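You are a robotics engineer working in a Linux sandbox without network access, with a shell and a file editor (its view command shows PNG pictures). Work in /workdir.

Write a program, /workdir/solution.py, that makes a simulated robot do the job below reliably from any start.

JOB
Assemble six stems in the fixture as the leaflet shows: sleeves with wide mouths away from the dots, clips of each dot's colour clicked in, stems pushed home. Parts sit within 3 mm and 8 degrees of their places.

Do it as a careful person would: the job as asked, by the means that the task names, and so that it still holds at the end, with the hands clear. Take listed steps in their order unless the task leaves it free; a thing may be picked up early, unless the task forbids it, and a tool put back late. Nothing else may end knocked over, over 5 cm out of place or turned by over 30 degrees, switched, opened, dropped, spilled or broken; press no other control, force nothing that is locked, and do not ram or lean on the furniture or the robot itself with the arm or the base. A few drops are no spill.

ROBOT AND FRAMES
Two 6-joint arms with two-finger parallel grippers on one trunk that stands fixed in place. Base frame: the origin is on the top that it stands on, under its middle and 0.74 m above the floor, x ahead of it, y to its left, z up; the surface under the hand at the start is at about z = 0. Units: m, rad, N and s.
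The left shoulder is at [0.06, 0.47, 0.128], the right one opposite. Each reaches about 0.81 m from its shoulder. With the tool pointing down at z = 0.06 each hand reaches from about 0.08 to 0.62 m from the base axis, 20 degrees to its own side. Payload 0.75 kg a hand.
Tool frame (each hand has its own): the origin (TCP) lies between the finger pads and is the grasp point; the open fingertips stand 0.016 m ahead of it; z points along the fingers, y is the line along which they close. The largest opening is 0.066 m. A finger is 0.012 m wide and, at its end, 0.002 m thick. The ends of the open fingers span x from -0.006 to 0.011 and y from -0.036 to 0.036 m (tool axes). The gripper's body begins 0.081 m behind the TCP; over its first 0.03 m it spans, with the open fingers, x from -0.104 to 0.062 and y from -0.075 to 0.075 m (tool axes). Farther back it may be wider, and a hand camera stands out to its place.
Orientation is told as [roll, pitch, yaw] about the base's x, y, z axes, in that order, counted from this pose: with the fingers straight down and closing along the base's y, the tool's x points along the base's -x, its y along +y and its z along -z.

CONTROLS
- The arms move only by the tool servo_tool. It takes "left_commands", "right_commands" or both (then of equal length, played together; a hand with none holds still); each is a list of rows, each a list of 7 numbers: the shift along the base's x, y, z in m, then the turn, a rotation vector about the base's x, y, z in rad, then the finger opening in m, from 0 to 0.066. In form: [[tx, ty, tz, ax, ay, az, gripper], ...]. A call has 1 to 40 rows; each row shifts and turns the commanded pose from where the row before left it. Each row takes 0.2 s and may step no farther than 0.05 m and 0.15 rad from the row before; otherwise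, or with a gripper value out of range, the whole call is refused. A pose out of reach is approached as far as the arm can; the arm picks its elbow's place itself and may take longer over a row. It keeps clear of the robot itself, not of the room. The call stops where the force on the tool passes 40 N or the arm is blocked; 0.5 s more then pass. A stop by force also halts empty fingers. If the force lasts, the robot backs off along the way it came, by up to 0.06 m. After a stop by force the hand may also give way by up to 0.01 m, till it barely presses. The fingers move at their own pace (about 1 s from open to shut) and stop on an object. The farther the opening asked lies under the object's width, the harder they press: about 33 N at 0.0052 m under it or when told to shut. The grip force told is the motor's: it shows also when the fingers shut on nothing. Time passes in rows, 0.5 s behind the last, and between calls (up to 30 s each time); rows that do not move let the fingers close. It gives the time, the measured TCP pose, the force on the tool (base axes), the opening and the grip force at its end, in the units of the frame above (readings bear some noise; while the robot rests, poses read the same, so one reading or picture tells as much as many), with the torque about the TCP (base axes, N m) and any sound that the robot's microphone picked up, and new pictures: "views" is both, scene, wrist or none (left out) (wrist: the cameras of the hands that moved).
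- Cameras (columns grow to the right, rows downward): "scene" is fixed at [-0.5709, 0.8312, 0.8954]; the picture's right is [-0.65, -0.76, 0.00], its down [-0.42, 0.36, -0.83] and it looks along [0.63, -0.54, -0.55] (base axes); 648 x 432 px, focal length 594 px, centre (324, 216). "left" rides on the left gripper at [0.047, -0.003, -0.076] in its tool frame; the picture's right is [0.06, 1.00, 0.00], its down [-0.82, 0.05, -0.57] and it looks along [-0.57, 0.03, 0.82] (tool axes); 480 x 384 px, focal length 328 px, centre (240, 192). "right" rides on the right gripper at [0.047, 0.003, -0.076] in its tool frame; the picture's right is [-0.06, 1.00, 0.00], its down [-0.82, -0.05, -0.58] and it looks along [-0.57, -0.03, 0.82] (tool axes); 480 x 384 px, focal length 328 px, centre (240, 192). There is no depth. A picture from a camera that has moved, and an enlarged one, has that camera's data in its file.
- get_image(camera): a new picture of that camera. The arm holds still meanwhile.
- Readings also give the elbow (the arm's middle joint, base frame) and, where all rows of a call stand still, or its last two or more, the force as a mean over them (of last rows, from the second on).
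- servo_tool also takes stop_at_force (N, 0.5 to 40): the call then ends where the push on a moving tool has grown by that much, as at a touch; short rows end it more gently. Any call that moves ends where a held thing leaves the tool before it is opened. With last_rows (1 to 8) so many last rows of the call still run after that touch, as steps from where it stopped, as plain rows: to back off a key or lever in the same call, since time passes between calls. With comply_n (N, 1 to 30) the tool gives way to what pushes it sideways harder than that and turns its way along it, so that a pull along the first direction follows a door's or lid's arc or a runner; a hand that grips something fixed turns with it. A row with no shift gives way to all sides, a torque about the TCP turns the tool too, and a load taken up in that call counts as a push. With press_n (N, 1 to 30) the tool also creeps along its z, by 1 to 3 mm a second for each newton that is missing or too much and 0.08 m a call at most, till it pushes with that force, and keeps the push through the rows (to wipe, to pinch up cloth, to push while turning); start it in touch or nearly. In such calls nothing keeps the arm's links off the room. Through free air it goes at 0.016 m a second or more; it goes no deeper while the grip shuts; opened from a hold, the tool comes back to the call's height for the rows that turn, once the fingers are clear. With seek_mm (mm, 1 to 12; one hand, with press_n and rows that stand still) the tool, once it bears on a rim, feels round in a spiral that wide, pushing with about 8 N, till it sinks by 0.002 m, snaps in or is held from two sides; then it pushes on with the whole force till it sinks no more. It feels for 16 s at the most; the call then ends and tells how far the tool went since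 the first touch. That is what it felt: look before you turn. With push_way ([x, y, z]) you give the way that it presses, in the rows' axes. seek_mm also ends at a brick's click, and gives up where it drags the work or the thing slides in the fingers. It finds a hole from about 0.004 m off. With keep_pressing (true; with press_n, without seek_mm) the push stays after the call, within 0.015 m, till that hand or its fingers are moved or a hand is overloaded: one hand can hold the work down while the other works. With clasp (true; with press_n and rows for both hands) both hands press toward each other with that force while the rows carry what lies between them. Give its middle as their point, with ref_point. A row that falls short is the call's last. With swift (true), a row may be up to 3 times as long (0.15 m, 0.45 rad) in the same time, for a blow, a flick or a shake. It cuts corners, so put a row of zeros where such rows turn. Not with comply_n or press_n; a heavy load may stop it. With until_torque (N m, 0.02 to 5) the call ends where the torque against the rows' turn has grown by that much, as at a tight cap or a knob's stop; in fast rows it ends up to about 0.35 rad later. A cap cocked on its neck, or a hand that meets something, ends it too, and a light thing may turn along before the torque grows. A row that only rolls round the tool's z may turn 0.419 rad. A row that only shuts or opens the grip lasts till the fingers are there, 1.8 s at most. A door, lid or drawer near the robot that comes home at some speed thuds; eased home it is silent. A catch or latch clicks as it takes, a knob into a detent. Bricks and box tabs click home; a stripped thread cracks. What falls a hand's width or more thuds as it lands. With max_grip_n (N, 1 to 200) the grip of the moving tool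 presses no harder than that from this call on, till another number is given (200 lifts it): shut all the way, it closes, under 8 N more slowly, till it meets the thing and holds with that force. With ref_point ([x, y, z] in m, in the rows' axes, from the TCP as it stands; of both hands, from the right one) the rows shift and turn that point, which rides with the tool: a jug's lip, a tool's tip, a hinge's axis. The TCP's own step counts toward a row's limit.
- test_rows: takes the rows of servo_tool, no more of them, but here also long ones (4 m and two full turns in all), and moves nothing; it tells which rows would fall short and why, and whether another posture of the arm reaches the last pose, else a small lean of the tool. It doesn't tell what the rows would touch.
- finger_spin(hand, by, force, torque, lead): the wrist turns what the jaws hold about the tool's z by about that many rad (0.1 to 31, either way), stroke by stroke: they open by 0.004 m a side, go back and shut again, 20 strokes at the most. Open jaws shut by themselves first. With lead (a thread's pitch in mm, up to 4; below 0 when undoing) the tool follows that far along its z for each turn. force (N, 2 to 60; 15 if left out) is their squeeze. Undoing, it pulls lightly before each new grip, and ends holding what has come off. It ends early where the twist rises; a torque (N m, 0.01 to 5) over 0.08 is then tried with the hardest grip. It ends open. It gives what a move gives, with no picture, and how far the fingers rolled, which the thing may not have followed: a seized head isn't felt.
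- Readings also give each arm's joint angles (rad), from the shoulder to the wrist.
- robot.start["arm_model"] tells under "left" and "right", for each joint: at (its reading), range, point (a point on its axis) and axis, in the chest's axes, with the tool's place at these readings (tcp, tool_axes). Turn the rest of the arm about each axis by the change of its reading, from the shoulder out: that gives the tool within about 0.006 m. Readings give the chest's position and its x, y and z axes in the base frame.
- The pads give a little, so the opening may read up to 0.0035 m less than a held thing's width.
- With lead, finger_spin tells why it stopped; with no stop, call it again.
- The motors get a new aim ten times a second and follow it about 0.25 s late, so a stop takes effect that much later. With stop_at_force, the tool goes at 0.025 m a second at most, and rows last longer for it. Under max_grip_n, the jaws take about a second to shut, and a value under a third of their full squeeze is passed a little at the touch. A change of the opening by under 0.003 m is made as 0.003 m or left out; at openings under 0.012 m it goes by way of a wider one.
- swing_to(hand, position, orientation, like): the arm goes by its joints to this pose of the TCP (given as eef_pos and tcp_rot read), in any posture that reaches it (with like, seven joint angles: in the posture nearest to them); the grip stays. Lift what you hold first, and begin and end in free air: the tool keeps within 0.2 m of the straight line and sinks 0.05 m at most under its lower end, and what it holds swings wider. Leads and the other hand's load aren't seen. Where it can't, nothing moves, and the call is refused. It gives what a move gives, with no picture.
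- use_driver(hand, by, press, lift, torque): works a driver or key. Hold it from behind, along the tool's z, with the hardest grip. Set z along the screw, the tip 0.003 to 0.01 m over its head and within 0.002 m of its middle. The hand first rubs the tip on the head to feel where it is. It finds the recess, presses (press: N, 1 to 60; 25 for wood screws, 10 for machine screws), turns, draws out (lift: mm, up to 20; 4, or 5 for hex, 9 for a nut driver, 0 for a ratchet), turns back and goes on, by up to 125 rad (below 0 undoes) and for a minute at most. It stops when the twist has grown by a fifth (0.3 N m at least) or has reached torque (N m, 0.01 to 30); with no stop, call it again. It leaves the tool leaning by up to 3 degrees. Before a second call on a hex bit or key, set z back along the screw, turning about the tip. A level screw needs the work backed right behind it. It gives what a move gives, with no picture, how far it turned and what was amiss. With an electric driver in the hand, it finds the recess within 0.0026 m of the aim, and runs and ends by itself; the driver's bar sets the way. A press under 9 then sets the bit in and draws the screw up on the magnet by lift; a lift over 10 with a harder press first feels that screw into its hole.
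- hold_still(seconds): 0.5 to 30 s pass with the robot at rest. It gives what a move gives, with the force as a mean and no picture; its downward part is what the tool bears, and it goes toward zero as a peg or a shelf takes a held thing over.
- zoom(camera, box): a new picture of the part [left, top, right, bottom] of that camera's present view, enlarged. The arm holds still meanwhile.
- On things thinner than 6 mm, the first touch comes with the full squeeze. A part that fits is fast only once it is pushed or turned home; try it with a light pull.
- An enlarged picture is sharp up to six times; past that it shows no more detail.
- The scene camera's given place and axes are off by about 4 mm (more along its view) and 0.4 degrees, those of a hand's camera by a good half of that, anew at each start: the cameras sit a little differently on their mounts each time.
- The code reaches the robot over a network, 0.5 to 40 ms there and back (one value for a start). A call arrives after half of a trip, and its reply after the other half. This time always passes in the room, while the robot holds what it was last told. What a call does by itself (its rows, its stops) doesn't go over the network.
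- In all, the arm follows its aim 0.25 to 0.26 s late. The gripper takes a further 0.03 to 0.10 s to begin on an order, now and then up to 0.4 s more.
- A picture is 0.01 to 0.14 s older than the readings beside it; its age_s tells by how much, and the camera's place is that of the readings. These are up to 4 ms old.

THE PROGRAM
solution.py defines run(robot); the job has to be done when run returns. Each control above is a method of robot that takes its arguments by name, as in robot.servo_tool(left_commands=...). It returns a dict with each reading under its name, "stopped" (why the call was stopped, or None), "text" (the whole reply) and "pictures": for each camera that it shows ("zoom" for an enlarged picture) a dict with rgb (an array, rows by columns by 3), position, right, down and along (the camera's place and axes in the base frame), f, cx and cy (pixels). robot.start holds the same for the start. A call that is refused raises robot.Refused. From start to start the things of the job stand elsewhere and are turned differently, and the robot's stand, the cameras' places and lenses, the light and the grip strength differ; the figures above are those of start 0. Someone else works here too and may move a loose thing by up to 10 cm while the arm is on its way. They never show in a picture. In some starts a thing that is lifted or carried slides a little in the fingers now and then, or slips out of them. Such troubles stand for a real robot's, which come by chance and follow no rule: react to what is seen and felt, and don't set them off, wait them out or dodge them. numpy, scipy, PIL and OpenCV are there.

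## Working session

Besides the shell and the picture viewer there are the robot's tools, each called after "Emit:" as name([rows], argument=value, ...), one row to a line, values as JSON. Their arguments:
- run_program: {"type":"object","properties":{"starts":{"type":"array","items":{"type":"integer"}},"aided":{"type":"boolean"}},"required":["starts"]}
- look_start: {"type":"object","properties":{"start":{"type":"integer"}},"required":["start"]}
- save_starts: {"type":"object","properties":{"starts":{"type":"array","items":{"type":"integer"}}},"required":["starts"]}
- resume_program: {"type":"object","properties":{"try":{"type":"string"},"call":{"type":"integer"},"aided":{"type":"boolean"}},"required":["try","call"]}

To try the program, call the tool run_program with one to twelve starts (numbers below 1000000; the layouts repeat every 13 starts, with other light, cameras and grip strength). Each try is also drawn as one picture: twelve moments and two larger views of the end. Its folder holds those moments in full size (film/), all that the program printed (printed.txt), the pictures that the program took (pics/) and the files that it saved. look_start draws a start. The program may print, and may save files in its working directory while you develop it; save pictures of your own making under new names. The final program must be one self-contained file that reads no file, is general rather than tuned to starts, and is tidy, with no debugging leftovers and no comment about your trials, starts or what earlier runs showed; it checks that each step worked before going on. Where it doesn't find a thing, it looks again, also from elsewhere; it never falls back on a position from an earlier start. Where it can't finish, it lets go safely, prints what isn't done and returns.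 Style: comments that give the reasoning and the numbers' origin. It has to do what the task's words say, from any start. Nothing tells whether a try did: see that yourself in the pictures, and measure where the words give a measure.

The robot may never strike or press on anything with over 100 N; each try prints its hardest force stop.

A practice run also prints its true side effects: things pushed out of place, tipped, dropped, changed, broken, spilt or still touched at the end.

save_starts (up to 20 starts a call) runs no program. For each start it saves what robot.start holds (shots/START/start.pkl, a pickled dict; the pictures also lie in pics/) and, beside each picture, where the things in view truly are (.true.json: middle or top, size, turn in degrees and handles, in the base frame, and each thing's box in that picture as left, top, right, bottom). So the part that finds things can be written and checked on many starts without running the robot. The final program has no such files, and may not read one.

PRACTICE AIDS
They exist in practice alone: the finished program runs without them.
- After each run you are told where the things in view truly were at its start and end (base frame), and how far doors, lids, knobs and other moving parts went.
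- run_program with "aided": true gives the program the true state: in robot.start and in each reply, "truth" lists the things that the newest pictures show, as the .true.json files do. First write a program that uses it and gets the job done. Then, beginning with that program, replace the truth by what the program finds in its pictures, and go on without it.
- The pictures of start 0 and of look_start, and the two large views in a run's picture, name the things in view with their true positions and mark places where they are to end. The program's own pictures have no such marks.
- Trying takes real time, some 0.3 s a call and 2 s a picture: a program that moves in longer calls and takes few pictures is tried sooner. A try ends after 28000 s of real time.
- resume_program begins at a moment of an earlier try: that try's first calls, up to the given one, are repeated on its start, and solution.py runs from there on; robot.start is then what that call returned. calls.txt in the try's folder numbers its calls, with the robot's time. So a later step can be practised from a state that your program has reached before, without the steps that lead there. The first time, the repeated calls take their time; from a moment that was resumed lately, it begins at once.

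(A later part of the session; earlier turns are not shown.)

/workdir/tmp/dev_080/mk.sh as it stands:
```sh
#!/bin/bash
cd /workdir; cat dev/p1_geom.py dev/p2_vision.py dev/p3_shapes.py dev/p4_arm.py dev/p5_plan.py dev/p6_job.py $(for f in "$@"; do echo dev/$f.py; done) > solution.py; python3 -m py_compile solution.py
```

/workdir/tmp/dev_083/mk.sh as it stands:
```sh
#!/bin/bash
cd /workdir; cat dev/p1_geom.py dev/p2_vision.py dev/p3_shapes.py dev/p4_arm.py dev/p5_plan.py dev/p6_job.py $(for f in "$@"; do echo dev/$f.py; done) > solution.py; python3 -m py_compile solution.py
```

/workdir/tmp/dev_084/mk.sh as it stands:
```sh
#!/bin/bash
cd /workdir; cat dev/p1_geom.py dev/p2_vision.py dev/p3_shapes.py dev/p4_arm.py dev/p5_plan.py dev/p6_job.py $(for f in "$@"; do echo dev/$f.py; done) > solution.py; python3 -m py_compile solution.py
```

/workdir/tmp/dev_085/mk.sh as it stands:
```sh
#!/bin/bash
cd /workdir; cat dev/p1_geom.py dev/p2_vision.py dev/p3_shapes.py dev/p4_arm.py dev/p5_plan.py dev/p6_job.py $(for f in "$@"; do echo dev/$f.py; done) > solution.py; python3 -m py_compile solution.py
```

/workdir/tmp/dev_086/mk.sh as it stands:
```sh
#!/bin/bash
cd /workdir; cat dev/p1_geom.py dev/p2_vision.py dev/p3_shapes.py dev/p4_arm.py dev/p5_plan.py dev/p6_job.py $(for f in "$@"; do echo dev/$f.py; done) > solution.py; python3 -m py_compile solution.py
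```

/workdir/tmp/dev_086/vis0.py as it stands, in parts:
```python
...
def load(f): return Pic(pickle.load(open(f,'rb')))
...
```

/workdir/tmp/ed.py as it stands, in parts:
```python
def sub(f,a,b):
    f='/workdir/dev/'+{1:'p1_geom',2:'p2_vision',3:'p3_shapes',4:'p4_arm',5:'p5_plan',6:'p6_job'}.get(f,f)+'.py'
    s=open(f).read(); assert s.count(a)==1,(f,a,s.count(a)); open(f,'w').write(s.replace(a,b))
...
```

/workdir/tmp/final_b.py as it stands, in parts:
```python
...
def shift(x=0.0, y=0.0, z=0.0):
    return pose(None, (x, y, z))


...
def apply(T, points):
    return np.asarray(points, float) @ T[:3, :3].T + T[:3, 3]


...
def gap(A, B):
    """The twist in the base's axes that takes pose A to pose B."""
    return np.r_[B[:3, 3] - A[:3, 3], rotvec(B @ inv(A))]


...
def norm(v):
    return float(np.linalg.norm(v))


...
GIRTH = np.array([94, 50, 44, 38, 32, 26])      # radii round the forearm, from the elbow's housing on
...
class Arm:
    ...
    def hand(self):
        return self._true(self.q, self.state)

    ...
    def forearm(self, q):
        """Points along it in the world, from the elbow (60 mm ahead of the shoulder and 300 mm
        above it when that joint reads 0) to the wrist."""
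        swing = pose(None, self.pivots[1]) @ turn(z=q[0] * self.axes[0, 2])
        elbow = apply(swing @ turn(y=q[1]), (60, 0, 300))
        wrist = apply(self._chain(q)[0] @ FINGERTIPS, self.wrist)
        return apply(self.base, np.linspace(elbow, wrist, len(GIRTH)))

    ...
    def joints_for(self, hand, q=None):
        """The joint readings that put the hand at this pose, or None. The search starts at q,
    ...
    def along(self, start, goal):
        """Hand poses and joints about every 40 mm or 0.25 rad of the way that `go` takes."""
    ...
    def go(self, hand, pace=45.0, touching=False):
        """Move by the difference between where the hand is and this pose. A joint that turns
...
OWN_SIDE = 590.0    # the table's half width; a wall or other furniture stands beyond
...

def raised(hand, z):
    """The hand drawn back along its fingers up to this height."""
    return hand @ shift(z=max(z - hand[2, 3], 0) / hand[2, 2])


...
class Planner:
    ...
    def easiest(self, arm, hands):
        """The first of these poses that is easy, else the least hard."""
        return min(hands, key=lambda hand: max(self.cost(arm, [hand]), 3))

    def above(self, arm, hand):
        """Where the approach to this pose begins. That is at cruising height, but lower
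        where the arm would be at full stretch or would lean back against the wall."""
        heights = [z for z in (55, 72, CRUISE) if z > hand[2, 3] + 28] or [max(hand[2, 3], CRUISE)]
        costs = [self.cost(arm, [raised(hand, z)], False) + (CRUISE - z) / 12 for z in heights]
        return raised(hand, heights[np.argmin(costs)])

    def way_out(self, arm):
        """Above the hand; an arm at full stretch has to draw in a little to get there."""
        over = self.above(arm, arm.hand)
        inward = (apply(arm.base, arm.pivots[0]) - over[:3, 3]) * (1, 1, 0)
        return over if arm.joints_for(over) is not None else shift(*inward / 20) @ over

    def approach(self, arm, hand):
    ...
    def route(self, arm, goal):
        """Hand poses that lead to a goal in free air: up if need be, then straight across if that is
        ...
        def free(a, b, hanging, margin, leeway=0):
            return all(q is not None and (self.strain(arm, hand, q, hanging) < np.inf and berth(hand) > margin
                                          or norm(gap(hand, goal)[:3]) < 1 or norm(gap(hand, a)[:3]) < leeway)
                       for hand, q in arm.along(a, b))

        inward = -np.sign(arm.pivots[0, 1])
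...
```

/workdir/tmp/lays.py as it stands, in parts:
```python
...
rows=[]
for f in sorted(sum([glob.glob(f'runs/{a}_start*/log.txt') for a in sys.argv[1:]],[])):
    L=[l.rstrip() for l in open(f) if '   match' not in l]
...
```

```bash
cd /workdir && grep -H "leant\|rammed\|struck" runs/0*/log.txt | sed 's/\/log.txt//' | awk '{print substr($0,1,24), substr($0, index($0,"the right")>0?index($0,"the right"):1, 220)}' | head -20; echo; grep -n "way_out\|\.above(" tmp/final_b.py; grep -n "def travel" -A22 tmp/final_b.py; grep -n "def recover" -A42 tmp/final_b.py; grep -n "def let_go" -A16 tmp/final_b.py; sed -n 14,50p dev/hooks.py | cut -c1-260
```

```text
runs/034_start1:[651 946 the right upper arm leant on something, up to 7 N': '', 'text': ['the right upper arm leant on something, up to 7 N']}
runs/034_start1:[968 148 the right upper arm leant on something, up to 12 N': '', 'text': ['the right upper arm leant on something, up to 12 N']}
runs/034_start1:[1125 17 the right upper arm leant on something, up to 14 N': '', 'text': ['the right upper arm leant on something, up to 14 N']}
runs/034_start1:[1282 20 the right upper arm leant on something, up to 15 N': '', 'text': ['the right upper arm leant on something, up to 15 N']}
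runs/034_start1:[1441 22 the right upper arm leant on something, up to 25 N': '', 'text': ['the right upper arm leant on something, up to 25 N']}
runs/034_start1:[1598 25 the right upper arm leant on something, up to 20 N': '', 'text': ['the right upper arm leant on something, up to 20 N']}
runs/034_start1:[1755 28 the right upper arm leant on something, up to 12 N': '', 'text': ['the right upper arm leant on something, up to 12 N']}
runs/034_start1:[1915 31 the right upper arm leant on something, up to 14 N': '', 'text': ['the right upper arm leant on something, up to 14 N']}
runs/034_start1:[2073 33 the right upper arm leant on something, up to 19 N': '', 'text': ['the right upper arm leant on something, up to 19 N']}
runs/034_start1:[2232 36 the right upper arm leant on something, up to 14 N': '', 'text': ['the right upper arm leant on something, up to 14 N']}
runs/034_start1:[2390 39 the right upper arm leant on something, up to 20 N': '', 'text': ['the right upper arm leant on something, up to 20 N']}
runs/034_start1:[2546 42 the right upper arm leant on something, up to 15 N': '', 'text': ['the right upper arm leant on something, up to 15 N']}
runs/034_start1:[2705 44 the right upper arm leant on something, up to 20 N': '', 'text': ['the right upper arm leant on something, up to 20 N']}
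runs/034_start1:[3019 50 the right upper arm leant on something, up to 14 N': '', 'text': ['the right upper arm leant on something, up to 14 N']}
runs/034_start3:[380 540 the right upper arm leant on something, up to 37 N': '', 'hardest press of base, trunk or arm so far': '34 N', 'text': ['the right upper arm leant on something, up to 37 N', 'hardest press of base, trunk or arm so far: 3
runs/034_start3:[383 543 the right upper arm leant on something, up to 36 N': '', 'hardest press of base, trunk or arm so far': '34 N', 'text': ['the right upper arm leant on something, up to 36 N', 'hardest press of base, trunk or arm so far: 3
runs/034_start3:[386 546 the right upper arm leant on something, up to 47 N': '', 'hardest press of base, trunk or arm so far': '44 N', 'text': ['the right upper arm leant on something, up to 47 N', 'hardest press of base, trunk or arm so far: 4
runs/034_start3:[388 547 the right upper arm leant on something, up to 18 N': '', 'hardest press of base, trunk or arm so far': '44 N', 'text': ['the right upper arm leant on something, up to 18 N', 'hardest press of base, trunk or arm so far: 4
runs/034_start3:[389 549 the right upper arm leant on something, up to 45 N': '', 'hardest press of base, trunk or arm so far': '45 N', 'text': ['the right upper arm leant on something, up to 45 N', 'hardest press of base, trunk or arm so far: 4
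runs/034_start3:[393 552 the right upper arm leant on something, up to 32 N': '', 'hardest press of base, trunk or arm so far': '45 N', 'text': ['the right upper arm leant on something, up to 32 N', 'hardest press of base, trunk or arm so far: 4

1238:    def way_out(self, arm):
1240:        over = self.above(arm, arm.hand)
1248:        over = self.above(arm, hand)
1332:            start = self.way_out(arm)
1739:        self.travel(arm, self.plan.above(arm, planned @ grasp.hand))
1802:        arm.go(self.plan.above(arm, hand), 25)
1810:        self.travel(arm, self.plan.above(arm, hand))
2083:            self.travel(arm, self.plan.above(arm, hand_at(head - 32)))
2122:        self.travel(arm, self.plan.above(arm, hand_at(slant, end, 30)))
2150:            arm.go(self.plan.way_out(arm), 20)
1457:    def travel(self, arm, goal):
1458-        if self.busy is not arm:
1459-            self.park(self.busy)
1460-        self.busy = arm
1461-        self.move(arm, goal)
1462-
1463-    def view(self, arm, point, distance, **options):
1464-        """A picture of this point, or None if this arm can't get one."""
1465-        hand = self.plan.viewpoint(arm, np.array(point, float), distance, **options)
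1466-        if hand is None:
1467-            return None
1468-        arm.opening = 66.0
1469-        try:
1470-            self.travel(arm, hand)
1471-        except (Mishap, arm.robot.Refused):
1472-            return None
1473-        return arm.picture()
1474-
1475-    def blockers(self, arm, x=0.0, reach=1.5 * PITCH, but=None):
1476-        """The load, and the parts in the bays within reach of x, but for the one at that pose."""
1477-        things = [(shape, place) for bay in self.bays if abs(bay.x - x) < reach
1478-                  for shape, place in bay.contents() if place is not but]
1479-        return things + ([(arm.load.kind.shape, arm.hand @ arm.held)] if arm.load else [])
2139:    def recover(self):
2140-        """Get the hand into free air, and see where a lost part has got to."""
2141-        arm, lost = self.busy, None
2142-        if arm.load and not arm.holding:
2143-            # The hand stops late: the part may lie anywhere along the last 160 mm of its way.
2144-            back = -gap(arm.origin, arm.hand)[:3] * (1, 1, 0)
2145-            trail = [shift(*back * d / (norm(back) + 1)) @ arm.hand @ arm.held for d in (0, 55, 110, 165) if d < norm(back) + 25]
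2146-            lost, arm.load = (arm.load.kind, *trail), None
2147-        arm.troubles += 1
2148-        arm.bad_poses.append(arm.hand)
2149-        with suppress(Mishap):
2150-            arm.go(self.plan.way_out(arm), 20)
2151-        if lost:
2152-            self.find_lost(arm, *lost)
2153-        for part in list(self.plan.loose):
2154-            # A clip that has been fumbled may lie at another level than it was thought to.
2155-            if part.small and part.floor is not None and not part.score and not arm.load:
2156-                self.look_for(arm, part.kind, part.pose[:3, 3])
2157-
2158-    def attempt(self, goal, bay):
2159-        """Do this step in this bay, and before it any earlier one that has come undone."""
2160-        steps = {"sleeve": self.fit_sleeve, "first check": self.inspect,
2161-                 "clip": self.fit_clip, "stem": self.fit_stem, "last check": self.look_over}
2162-        mishap = None
2163-        for _ in range(TRIES):
2164-            try:
2165-                if mishap:
2166-                    self.recover()
2167-                while goal in bay.lacks():
2168-                    step = bay.lacks()[0]
2169-                    for other in self.bays:
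2170-                        other.checked &= step == "last check"
2171-                    steps[step](bay)
2172-                return
2173-            except Exception as error:      # a refused call or a singular fit is a mishap like any other
2174-                mishap = error
2175-                print(f"Bay {bay.number + 1}: {mishap}.")
2176-                if self.searches > SEARCHES:
2177-                    break
2178-        raise Mishap(f"bay {bay.number + 1} can't be finished")
2179-
2180-    def withdraw(self):
2181-        """Lay down what is still in the fingers, at the last on whatever is below, and get clear of the work."""
1871:    def let_go(self, arm, rise, opening=None):
1872-        arm.relax()
1873-        arm.grip(opening or arm.grasp.opening)
1874-        arm.load = None
1875-        arm.go(arm.hand @ shift(z=-rise), 15)
1876-
1877-    def look_at(self, arm, point, z):
1878-        """Open wide, rise to this height and take a picture of the point."""
1879-        arm.opening = 66.0
1880-        hand = raised(arm.hand, z)
1881-        nearer = shift(*(arm.base[:3, 1] * np.sign(arm.pivots[0, 1]) * 40)) @ hand
1882-        arm.go(self.plan.easiest(arm, [arm.aimed(hand, point), hand, nearer]))
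1883-        picture = arm.picture()
1884-        self.see_fixture(arm, picture)
1885-        return picture
1886-
1887-    # ---- the sleeves
class Spy:
    def __init__(s, r): pickle.dump({a: b for a, b in r.start.items() if a != 'pictures'}, open('start.pkl', 'wb')); s.r = r; s.start = r.start; s.Refused = r.Refused
    def __getattr__(s, n):
        f = getattr(s.r, n)
        def g(**k):
            if n == 'servo_tool': flush_pics()
            DBG['calls'] += 1; r = f(**k); DBG['clock'] = r.get('clock', DBG['clock'])
            if r.get('truth'): DBG['truth'] = r['truth']
            if n == 'servo_tool':
                pickle.dump((DBG['calls'], k, {a: b for a, b in r.items() if a not in ('pictures', 'truth', 'text')}), _raw); _raw.flush()
                h = 'left' if 'left_commands' in k else 'right'; rows = np.array(k[h + '_commands'])
                ex = {a: b for a, b in r.items() if not (a.startswith(('left_', 'right_', 'chest', 'stops so', 'stopped in')) or a.endswith('z of') or a in ('clock', 'text', 'pictures', 'truth', 'arm_model') or b is None)}
                more = [l for l in r['text'].split('\n') if l and not l.startswith(('left', 'right', 'chest', 'clock', 'truth', 'heard', 'stop'))]
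                if more: ex['text'] = more
                log(' ', h[0], len(rows), (rows[:, :3].sum(0) * 1000).round(1), f"g{rows[-1,6]*1000:.0f}", {a: b for a, b in k.items() if 'commands' not in a and a != 'views'} or '', '->', (np.array(r[h + '_eef_pos']) * 1000).round(1), 'F', r[h + '_force'], f"
            return r
        return g
_pinit = Picture.__init__
def _pi(s, data):
    _pinit(s, data); DBG['pics'] += 1; s.n = DBG['calls']; s.data = data; s.ms = []; s.truth = DBG['truth']
Picture.__init__ = _pi
_minit = Match.__init__
NAMES = {id(FIXTURE): 'fix', id(SLEEVE.shape): 'sleeve', id(STEM.shape): 'stem', id(LEAFLET): 'leaf', id(ROD): 'rod', **{id(k.shape): 'clip' for k in CLIPS.values()}}
def _mi(s, picture, shape, guess, cov, blockers=()):
    t = time.time(); _minit(s, picture, shape, guess, cov, blockers); name = NAMES.get(id(shape), 'other')
    d = twist(inv(guess) @ s.pose); d[3:] /= DEG
    picture.ms.append(dict(name=name, colour=shape.colour, guess=guess, cov=cov, pose=s.pose, score=s.score, merit=s.merit, blockers=[(NAMES.get(id(a)), b) for a, b in blockers], px=s._view(s.pose)[0]))
    log(f"   match {name} pic{picture.n} score {s.score:.2f} n {s.seen} d {d.round(1)} wh {s.whole:.2f} m {s.merit:.3g} {time.time()-t:.2f}s")
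    if picture not in PENDING: PENDING.append(picture)
PENDING = []
def flush_pics():
    while PENDING:
        picture = PENDING.pop()
        if not DBG['save']: continue
        over = cv2.resize(cv2.convertScaleAbs(picture.rgb, alpha=1.35), None, fx=2, fy=2, interpolation=cv2.INTER_CUBIC)
        for m in picture.ms:
            if any(o['name'] == m['name'] and o['merit'] > m['merit'] and norm(o['pose'][:3, 3] - m['pose'][:3, 3]) < 30 for o in picture.ms): continue
```

```bash
cd /workdir && grep -c "leant\|hardest press" runs/0*/log.txt | grep -v ":0" ; grep -n "_raw =" dev/hooks.py | cut -c1-200; cat > tmp/elbow.py <<'E'
import sys,glob,pickle,re
for d in sorted(sum((glob.glob(f'runs/{p}_start*') for p in sys.argv[1:]),[])):
    fs=glob.glob(d+'/raw*')
    if not fs: continue
    f=open(fs[0],'rb'); best=(0,0); bl=0; lean=0
    while True:
        try: n,k,r=pickle.load(f)
        except Exception: break
        if -r['right_elbow'][1]>best[0]: best=(-r['right_elbow'][1],n,r['right_joint angles'][:2])
        bl=max(bl,r['left_elbow'][1]); lean+=any('leant' in a for a in r)
    if best[0]>0.488 or lean or len(sys.argv)<3: print(d[5:],best,'left',bl,'leans',lean)
E
python tmp/elbow.py '07?' '08?' '09?'; grep -n "def move" -A22 tmp/final_b.py
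```

```text
runs/034_start1/log.txt:14
runs/034_start3/log.txt:11
runs/034_start4/log.txt:2
runs/034_start8/log.txt:3
runs/040_start12/log.txt:278
runs/045_start129/log.txt:299
runs/045_start137/log.txt:2
7:_raw = open('raw.pkl', 'ab')
075_start245 (0.5089, 505, [0.897, -0.36]) left 0.5051 leans 0
075_start247 (0.4882, 364, [0.749, -0.284]) left 0.481 leans 0
075_start253 (0.4921, 522, [0.344, -0.41]) left 0.5091 leans 0
075_start254 (0.4909, 402, [0.934, -0.283]) left 0.4979 leans 0
079_start311 (0.495, 698, [1.262, -0.283]) left 0.4901 leans 0
080_start312 (0.4922, 571, [0.754, -0.298]) left 0.483 leans 0
083_start312 (0.4889, 417, [0.745, -0.288]) left 0.483 leans 0
083_start318 (0.4911, 457, [0.332, -0.414]) left 0.5169 leans 0
083_start321 (0.491, 360, [0.67, -0.305]) left 0.4899 leans 0
084_start312 (0.4891, 447, [0.75, -0.284]) left 0.484 leans 0
084_start318 (0.4919, 519, [0.342, -0.415]) left 0.5161 leans 0
084_start319 (0.495, 476, [0.918, -0.298]) left 0.508 leans 0
084_start320 (0.4891, 402, [0.283, -0.422]) left 0.5152 leans 0
085_start403 (0.49, 393, [0.745, -0.29]) left 0.485 leans 0
085_start409 (0.4918, 557, [0.34, -0.417]) left 0.509 leans 0
085_start410 (0.494, 458, [0.916, -0.297]) left 0.4988 leans 0
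085_start411 (0.4998, 513, [0.826, -0.33]) left 0.516 leans 0
086_start416 (0.489, 380, [0.74, -0.286]) left 0.4819 leans 0
088_start501 (0.4941, 401, [0.923, -0.295]) left 0.4961 leans 0
088_start502 (0.4898, 466, [0.286, -0.436]) left 0.5089 leans 0
088_start505 (0.493, 523, [0.955, -0.29]) left 0.511 leans 0
088_start511 (0.4889, 466, [1.126, -0.264]) left 0.512 leans 0
090_start513 (0.491, 433, [0.25, -0.482]) left 0.5157 leans 0
090_start514 (0.4939, 391, [0.911, -0.293]) left 0.4919 leans 0
090_start519 (0.5039, 485, [0.981, -0.328]) left 0.4858 leans 0
1450:    def move(self, arm, goal):
1451-        """Up, across and down."""
1452-        for hand in self.plan.route(arm, goal):
1453-            error = gap(arm.hand, hand)
1454-            if norm(error[:3]) > 8 or norm(error[3:]) > 3 * DEG:
1455-                arm.go(hand)
1456-
1457-    def travel(self, arm, goal):
1458-        if self.busy is not arm:
1459-            self.park(self.busy)
1460-        self.busy = arm
1461-        self.move(arm, goal)
1462-
1463-    def view(self, arm, point, distance, **options):
1464-        """A picture of this point, or None if this arm can't get one."""
1465-        hand = self.plan.viewpoint(arm, np.array(point, float), distance, **options)
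1466-        if hand is None:
1467-            return None
1468-        arm.opening = 66.0
1469-        try:
1470-            self.travel(arm, hand)
1471-        except (Mishap, arm.robot.Refused):
1472-            return None
```

```bash
cd /workdir && for a in "075_start245 505" "085_start411 513" "079_start311 698" "084_start319 476"; do set -- $a; echo "== $1"; grep -n "^\[$(($2-2)) \|^\[$(($2-1)) \|^\[$2 \|^\[$(($2+1)) " runs/$1/log.txt | grep -v match | cut -c1-200; done; python - <<'E'
import pickle
for d in ['083_start318','090_start513','088_start511','085_start409']:
    f=open(f'runs/{d}/raw.pkl','rb'); print(d)
    while True:
        try: n,k,r=pickle.load(f)
        except Exception: break
        if r['left_elbow'][1]>0.5 and 'left_commands' in k: print('  ',n,r['left_elbow'],r['left_eef_pos'],r['left_joint angles'][:2])
E
```

```text
== 075_start245
1878:[503 846s]   r 4 [ 4.3  3.8 22.1] g0  -> [ 199.7 -230.6   45.2] F [-0.1, 0.5, -5.1] w10.7 
1879:[503 846s]   go (-114.7,-223.5,33.9|-0.2,15.8,-89.5) off [-0.3 -0.4 -1. ]
1880:[504 848s]   r 4 [  2.7 -10.6  21.8] g0  -> [ 201.2 -240.7   68.8] F [-0.6, 1.3, -4.7] w10.7 
1881:[504 848s]   go (-113.5,-233.7,55.0|0.0,16.0,-89.7) off [-0.5  0.   1.7]
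1882:[505 849s]   r 4 [  1.  -10.   32.9] g0  -> [ 202.  -250.3  100.5] F [-1.1, 0.3, -4.4] w10.7 
1883:[505 849s]   go (-114.1,-243.3,90.0|0.3,16.2,-89.7) off [-0.2  0.4 -1.3]
1884:[506 852s]   r 11 [227.2 183.5  -5.2] g0  -> [430.  -63.3  92.9] F [-7.9, -7.2, -1.2] w10.7 
1885:[506 852s]   go (115.2,-62.4,87.9|1.4,16.1,-90.0) off [ 0.9  3.1 -7.2]
== 085_start411
1908:[511 821s]   r 2 [-1.6 -2.8 -8.2] g0  -> [384.5  -5.   72.9] F [0.1, -0.7, 16.8] w0.0 {'heard': 'snap'}
1909:[511 821s]   lean [-0. -0. -4.] (70.4,2.2,60.2|-1.2,24.1,-89.9)
1910:[512 823s]   r 5 [ 7.6 10.7 65.6] g0  -> [385.7  -4.   93.5] F [2.3, 1.6, -3.6] w0.0 
1911:[512 823s]   go (70.4,2.2,85.2|-1.2,24.1,-89.9) off [ 1.   0.9 -4.5]
1912:[512 823s] CHECKPOINT clip5 512
1913:[512 823s] STEP clip 5 real 1107s
1914:[512 823s]  CHOSE ('red clip', '(-107.5,-236.6,20.0|0.0,0.0,-86.9)', 'right', 6.6, '(-1.4,0.0,-0.6|0.0,16.0,0.0)', 'square')
1915:[513 826s]   r 11 [-177.  -251.7  -30.1] g66  -> [ 205.9 -254.1   84.9] F [-0.5, 3.1, -0.9] w65.9 
1916:[513 826s]   go (-107.0,-245.4,55.0|0.0,16.0,-86.9) off [-3.  -2.2 15.1]
1921:[514 826s]   located (-107.7,-237.5,20.0|-0.4,0.1,-86.3) score 0.68 hand (-110.0,-247.6,70.4|0.4,17.1,-86.5)
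== 079_start311
2510:[696 1090s]   r 1 [0. 0. 0.] g24 {'max_grip_n': 200} -> [ 146.9 -178.8   33.4] F [-0.7, -1.5, -1.2] w23.8 
2511:[697 1092s]   r 5 [-1.2 -5.  33.3] g24  -> [ 145.7 -184.9   63.2] F [0.1, -0.2, -4.8] w23.8 
2512:[697 1092s]   go (-227.0,-177.4,46.4|-0.2,-15.9,75.1) off [1.1 1.7 0.8]
2513:[697 1092s]  CHOSE ('red clip', '(-226.9,-172.6,8.5|-75.4,90.0,0.0)', 'right', 3.3, '(0.7,0.0,0.9|0.0,38.0,0.0)', 'SHUNT')
2514:[698 1094s]   r 4 [ -3.5 -11.5  43. ] g66  -> [ 143.8 -195.1  106.2] F [-0.3, 0.1, -4.7] w65.5 
2515:[698 1094s]   go (-229.1,-187.3,90.0|-0.2,-15.6,75.0) off [ 1.6  1.4 -0. ]
2516:[699 1097s]   r 10 [20.4 89.8 -2.4] g66  -> [ 168.6 -104.6  107.8] F [-3.2, -10.8, -0.8] w65.5 
2517:[699 1097s]   go (-210.9,-110.9,90.0|0.0,38.0,75.4) off [ 4.1  0.6 -1.3]
== 084_start319
1704:[474 773s]   r 1 [-0.7 -1.6 -6.2] g0  -> [288.1   2.1  74.6] F [-0.9, 0.4, 14.3] w0.0 {'heard': 'snap'}
1705:[474 773s]   lean [-0. -0. -4.] (-23.8,-3.8,58.1|-0.9,1.6,90.2)
1706:[475 775s]   r 5 [ 3.9  8.4 59.4] g0  -> [288.4   3.1  98.4] F [-1.1, 0.3, -4.2] w0.0 
1707:[475 775s]   go (-23.8,-3.8,83.1|-0.9,1.6,90.2) off [ 0.3  0.7 -1.2]
1708:[475 775s] CHECKPOINT clip3 475
1709:[475 775s] STEP clip 3 real 1061s
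1710:[475 775s]  CHOSE ('blue clip', '(-111.9,-283.9,20.0|0.0,0.0,-95.6)', 'right', 5.7, '(0.0,0.0,-2.0|0.0,0.0,180.0)', 'square')
1711:[476 778s]   r 11 [ -92.  -281.7  -32.5] g66  -> [ 197.5 -275.5   86.6] F [3.3, 5.4, 0.4] w66.1 
1712:[476 778s]   go (-111.9,-283.9,55.0|0.0,0.0,84.4) off [ 0.3  1.3 14.6]
1717:[477 778s]   located (-112.2,-283.5,20.0|-0.0,-0.0,-96.1) score 0.73 hand (-111.6,-282.6,69.3|-0.5,-1.0,83.8)
083_start318
   178 [0.0201, 0.5169, 0.4282] [0.1888, 0.2479, 0.1097] [0.869, -0.398]
090_start513
   214 [0.0191, 0.5157, 0.4281] [0.1929, 0.2497, 0.1119] [0.845, -0.398]
088_start511
   148 [0.0282, 0.512, 0.4289] [0.196, 0.2386, 0.105] [0.915, -0.37]
085_start409
   212 [0.0299, 0.509, 0.43] [0.1888, 0.2421, 0.1113] [0.906, -0.358]
```

```bash
cd /workdir && for a in "083_start318 178" "088_start511 148"; do set -- $a; echo "== $1"; grep -n "^\[$(($2-3)) \|^\[$(($2-2)) \|^\[$(($2-1)) \|^\[$2 \|^\[$(($2+1)) " runs/$1/log.txt | grep -v match | cut -c1-200; done; sed -n 2070,2137p tmp/final_b.py; grep -n "def park" -A14 tmp/final_b.py
```

```text
== 083_start318
977:[175 322s]   l 3 [-0.7 -1.  30.1] g0  -> [291.3 349.8 137.6] F [-0.3, -1.0, -3.7] w7.8 
978:[175 322s]   go (-22.8,354.4,117.7|-0.3,-12.0,-91.1) off [ 1.2  0.7 -0.2]
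979:[176 324s]   l 11 [ -94.3 -285.   -12.9] g0  -> [203.2  68.5 124.9] F [-2.5, 7.0, -1.6] w7.8 
980:[176 324s]   go (-113.8,64.9,107.8|-0.0,-12.3,-90.1) off [ 7.   3.3 -4.1]
983:[177 324s]   held (48.5,0.0,-6.3|0.0,12.1,0.0) -> (47.7,0.2,-5.8|0.2,12.7,0.4)
985:[177 324s]   located (0.0,0.0,0.0|0.0,0.0,0.0) score 0.79 hand (-106.9,68.5,103.6|0.7,-10.6,-90.1)
986:[178 328s]   l 9 [-12.7 182.7 -21.5] g0  -> [188.8 247.9 109.7] F [2.3, -4.7, 0.1] w7.8 
987:[178 328s]   go (-119.3,250.4,79.9|-0.1,-12.7,-90.5) off [-0.8  0.4 10.3]
988:[179 330s]   l 6 [  2.4 -14.8 -54.9] g0  -> [194.3 234.1  58.8] F [2.2, 0.8, 3.3] w7.8 
989:[179 330s]   go (-119.3,235.4,39.9|-0.1,-12.7,-90.5) off [ 2.2  0.1 -0.2]
== 088_start511
833:[145 255s]   l 9 [ 164.6 -139.1   89.7] g0  -> [415.  219.9 189.7] F [-7.0, 4.6, -3.1] w8.0 
834:[145 255s]   go (100.9,226.1,180.4|0.1,0.0,-85.0) off [ 4.3  2.1 -8.2]
835:[146 258s]   l 11 [-229.  -158.5  -65.4] g0  -> [186.9  57.9 134.3] F [-1.4, 2.5, 0.4] w8.0 
836:[146 258s]   go (-116.2,66.1,108.1|-0.0,-12.2,-90.7) off [-1.6 -1.9  5.6]
839:[147 258s]   held (48.7,0.0,-6.6|0.0,12.6,0.0) -> (44.2,-0.3,-4.3|0.0,12.9,0.0)
841:[147 258s]   located (0.0,0.0,0.0|0.0,0.0,0.0) score 0.77 hand (-117.2,64.6,112.5|1.2,-11.5,-90.6)
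842:[148 261s]   l 8 [  7.  182.9 -26.9] g0  -> [196.  238.6 105. ] F [2.9, -5.2, -0.4] w8.0 
843:[148 261s]   go (-116.6,246.1,79.7|0.0,-12.9,-90.8) off [ 4.5 -2.2  6.9]
844:[149 262s]   l 6 [ -5.7 -13.  -51.5] g0  -> [188.5 229.2  57. ] F [1.9, -0.2, 1.8] w8.0 
845:[149 262s]   go (-116.8,231.2,39.7|0.0,-12.9,-90.8) off [-3.3  3.3 -1. ]
        bay.stem = arm.hand @ arm.held
        self.let_go(arm, 18)

    def push_home(self, arm, bay):
        """Push the head with the fingers' front edges, which leaves the stem free to follow the
        bore. Leaning back by 20 degrees makes these edges upright."""
        axis = level(bay.sleeve)
        head = apply(inv(axis) @ bay.stem, (-108, 0, 0))[0]

        def hand_at(x, z=-9):
            return axis @ hand_pose(x, 0, z, 0, -20 * DEG)

        if arm is not self.busy or norm(gap(arm.hand, hand_at(head))[:3]) > 120:
            self.travel(arm, self.plan.above(arm, hand_at(head - 32)))
        arm.opening = 6.0
        arm.go(hand_at(head - 32, 14))
        for x in np.linspace(min(head - 22, -100), -88, max(int((-88 - head) / 15), 0) + 3):
            arm.go(hand_at(x), 8)
        # The edges are 5 mm ahead of the hand's origin. Stop 1 mm short and lean for the rest:
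        # an arm that is just ordered further gives way sideways and rolls the sleeve.
        arm.go(hand_at(HOME - 108 - 6), 8, touching=True)
        arm.lean(7 * axis[:3, 0])
        arm.go(hand_at(-100, 0), 10)
        arm.go(hand_at(-100, 25), 15)
        bay.stem = axis @ shift(HOME, 0, -BORE_PLAY)

    def check_stem(self, arm, bay):
        """Make sure that the stem is home in a seated sleeve. False if it needs rolling."""
        picture = self.look_at(arm, apply(bay.sleeve, (-55, 0, 0)), CRUISE)
        self.check_sleeve(arm, picture, bay)
        home = level(bay.sleeve) @ shift(HOME, 0, -BORE_PLAY)
        place = self.see_fitted(arm, picture, STEM, [home], spread(4, 1, 0.3, 2, 0.2, 1), bay.stem)
        bay.stem = home @ shift(-60) if place is None else place
        # Eight rolls make a whole turn; if none of them has looked right, the pictures are at fault.
        upright = fork_upright(picture, inv(arm.camera) @ bay.stem) or bay.rolls >= 8
        # Rolled, the collar's corner may catch 5 mm short of home.
        if not near(place, home, spread(2 if upright else 7, 2.5, 2.5, 8, 4, 4)):
            bay.home = False
            raise Mishap("the stem is not home")
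        return upright

    def roll_stem(self, arm, bay):
        """The eight-sided shaft may lie on any of its flats. Take its free end on a slant and
        set the hand upright: that rolls it by 40 degrees, and it tips over on to the next flat."""
        def hand_at(roll, end, z=-STEM.depth):
            return level(bay.stem) @ turn(x=roll * DEG) @ hand_pose(70, 0, z, end * DEG)

        bay.rolls += 1
        ways = product((-40, 40), (0, 180))
        slant, end = bay.rolling = bay.rolling or min(
            ways, key=lambda way: self.plan.cost(arm, [hand_at(roll, way[1], 30) for roll in (way[0], 0)]))
        arm.opening = 66.0
        self.travel(arm, self.plan.above(arm, hand_at(slant, end, 30)))
        self.see_fixture(arm, arm.picture())
        arm.opening = STEM.opening
        arm.go(hand_at(slant, end, 12), 15)
        arm.go(hand_at(slant, end), 8)
        arm.settle(hand_at(slant, end), (1.2, 2))
        arm.grip(0)
        try:
            arm.go(shift(z=-2) @ hand_at(0, end), 8)        # a little low, since the lower finger has lifted it
        finally:
            self.let_go(arm, 30, STEM.opening)

    # ---- the whole

    def look_over(self, bay):
        bay.home = bay.checked = self.check_stem(self.hover(bay), bay)
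1446:    def park(self, arm):
1447-        arm.opening = 66.0
1448-        self.move(arm, arm.base @ hand_pose(400, np.sign(arm.pivots[0, 1]) * 430, 200))
1449-
1450-    def move(self, arm, goal):
1451-        """Up, across and down."""
1452-        for hand in self.plan.route(arm, goal):
1453-            error = gap(arm.hand, hand)
1454-            if norm(error[:3]) > 8 or norm(error[3:]) > 3 * DEG:
1455-                arm.go(hand)
1456-
1457-    def travel(self, arm, goal):
1458-        if self.busy is not arm:
1459-            self.park(self.busy)
1460-        self.busy = arm
```

```bash
cd /workdir && cp -r dev tmp/dev_089 && cat tmp/ed.py | head -20 && python - <<'E'
import sys; sys.path.insert(0,'tmp')
from ed import *
sub(5, '''def raised(hand, z):''', '''def off_wall(arm, q):
    """The elbow's room to the wall on the right, towards which it leans as the hand comes in or rises."""
    return OWN_SIDE + arm.forearm(q)[0, 1] - GIRTH[0]


def raised(hand, z):''')
sub(5, '''        """Above the hand; an arm at full stretch has to draw in a little to get there."""
        over = self.above(arm, arm.hand)
        inward = (apply(arm.base, arm.pivots[0]) - over[:3, 3]) * (1, 1, 0)
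        return over if arm.joints_for(over) is not None else shift(*inward / 20) @ over
''', '''        """Above the hand. To get there an arm at full stretch has to draw in a little, and one
        that is folded back to the wall has to reach out."""
        over = self.above(arm, arm.hand)
        inward, q = (apply(arm.base, arm.pivots[0]) - over[:3, 3]) * (1, 1, 0), arm.joints_for(over)
        if q is None:
            return shift(*inward / 20) @ over
        return over if off_wall(arm, q) > 0 else self.easiest(arm, [shift(*-inward * share) @ over for share in (0, 0.1, 0.2)])
''')
sub(5, '''                                          or norm(gap(hand, goal)[:3]) < 1 or norm(gap(hand, a)[:3]) < leeway)
''', '''                                          or norm(gap(hand, goal)[:3]) < 1
                                          or norm(gap(hand, a)[:3]) < leeway and off_wall(arm, q) > 0)
''')
sub(6, '''        for hand in self.plan.route(arm, goal):
            error = gap(arm.hand, hand)
''', '''        for hand in self.plan.route(arm, goal):
            # Drawn in from afar, the arm sags less and ends up to 20 mm high, with the elbow
            # 14 mm further back. So close to the wall it stops short first, to take that out.
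            *way, (_, q) = arm.along(arm.hand, hand)
            if len(way) > 3 and q is not None and off_wall(arm, q) < 25:
                arm.go(way[-2][0])
            error = gap(arm.hand, hand)
''')
E
dev/mk.sh && diff solution.py tmp/final_b.py; awk 'length>130' solution.py; cp solution.py tmp/final_c.py; dev/mk.sh hooks
```

```text
def sub(f,a,b):
    f='/workdir/dev/'+{1:'p1_geom',2:'p2_vision',3:'p3_shapes',4:'p4_arm',5:'p5_plan',6:'p6_job'}.get(f,f)+'.py'
    s=open(f).read(); assert s.count(a)==1,(f,a,s.count(a)); open(f,'w').write(s.replace(a,b))
def between(f,a,b,new):
    f='/workdir/dev/'+{1:'p1_geom',2:'p2_vision',3:'p3_shapes',4:'p4_arm',5:'p5_plan',6:'p6_job'}.get(f,f)+'.py'
    s=open(f).read(); assert s.count(a)==1,(f,a,s.count(a)); i=s.index(a); j=s.index(b,i) if b else len(s); open(f,'w').write(s[:i]+new+s[j:])
1107,1111d1106
< def off_wall(arm, q):
<     """The elbow's room to the wall on the right, towards which it leans as the hand comes in or rises."""
<     return OWN_SIDE + arm.forearm(q)[0, 1] - GIRTH[0]
< 
< 
1244,1245c1239
<         """Above the hand. To get there an arm at full stretch has to draw in a little, and one
<         that is folded back to the wall has to reach out."""
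---
>         """Above the hand; an arm at full stretch has to draw in a little to get there."""
1247,1250c1241,1242
<         inward, q = (apply(arm.base, arm.pivots[0]) - over[:3, 3]) * (1, 1, 0), arm.joints_for(over)
<         if q is None:
<             return shift(*inward / 20) @ over
<         return over if off_wall(arm, q) > 0 else self.easiest(arm, [shift(*-inward * share) @ over for share in (0, 0.1, 0.2)])
---
>         inward = (apply(arm.base, arm.pivots[0]) - over[:3, 3]) * (1, 1, 0)
>         return over if arm.joints_for(over) is not None else shift(*inward / 20) @ over
1347,1348c1339
<                                           or norm(gap(hand, goal)[:3]) < 1
<                                           or norm(gap(hand, a)[:3]) < leeway and off_wall(arm, q) > 0)
---
>                                           or norm(gap(hand, goal)[:3]) < 1 or norm(gap(hand, a)[:3]) < leeway)
1462,1466d1452
<             # Drawn in from afar, the arm sags less and ends up to 20 mm high, with the elbow
<             # 14 mm further back. So close to the wall it stops short first, to take that out.
<             *way, (_, q) = arm.along(arm.hand, hand)
<             if len(way) > 3 and q is not None and off_wall(arm, q) < 25:
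<                 arm.go(way[-2][0])
```

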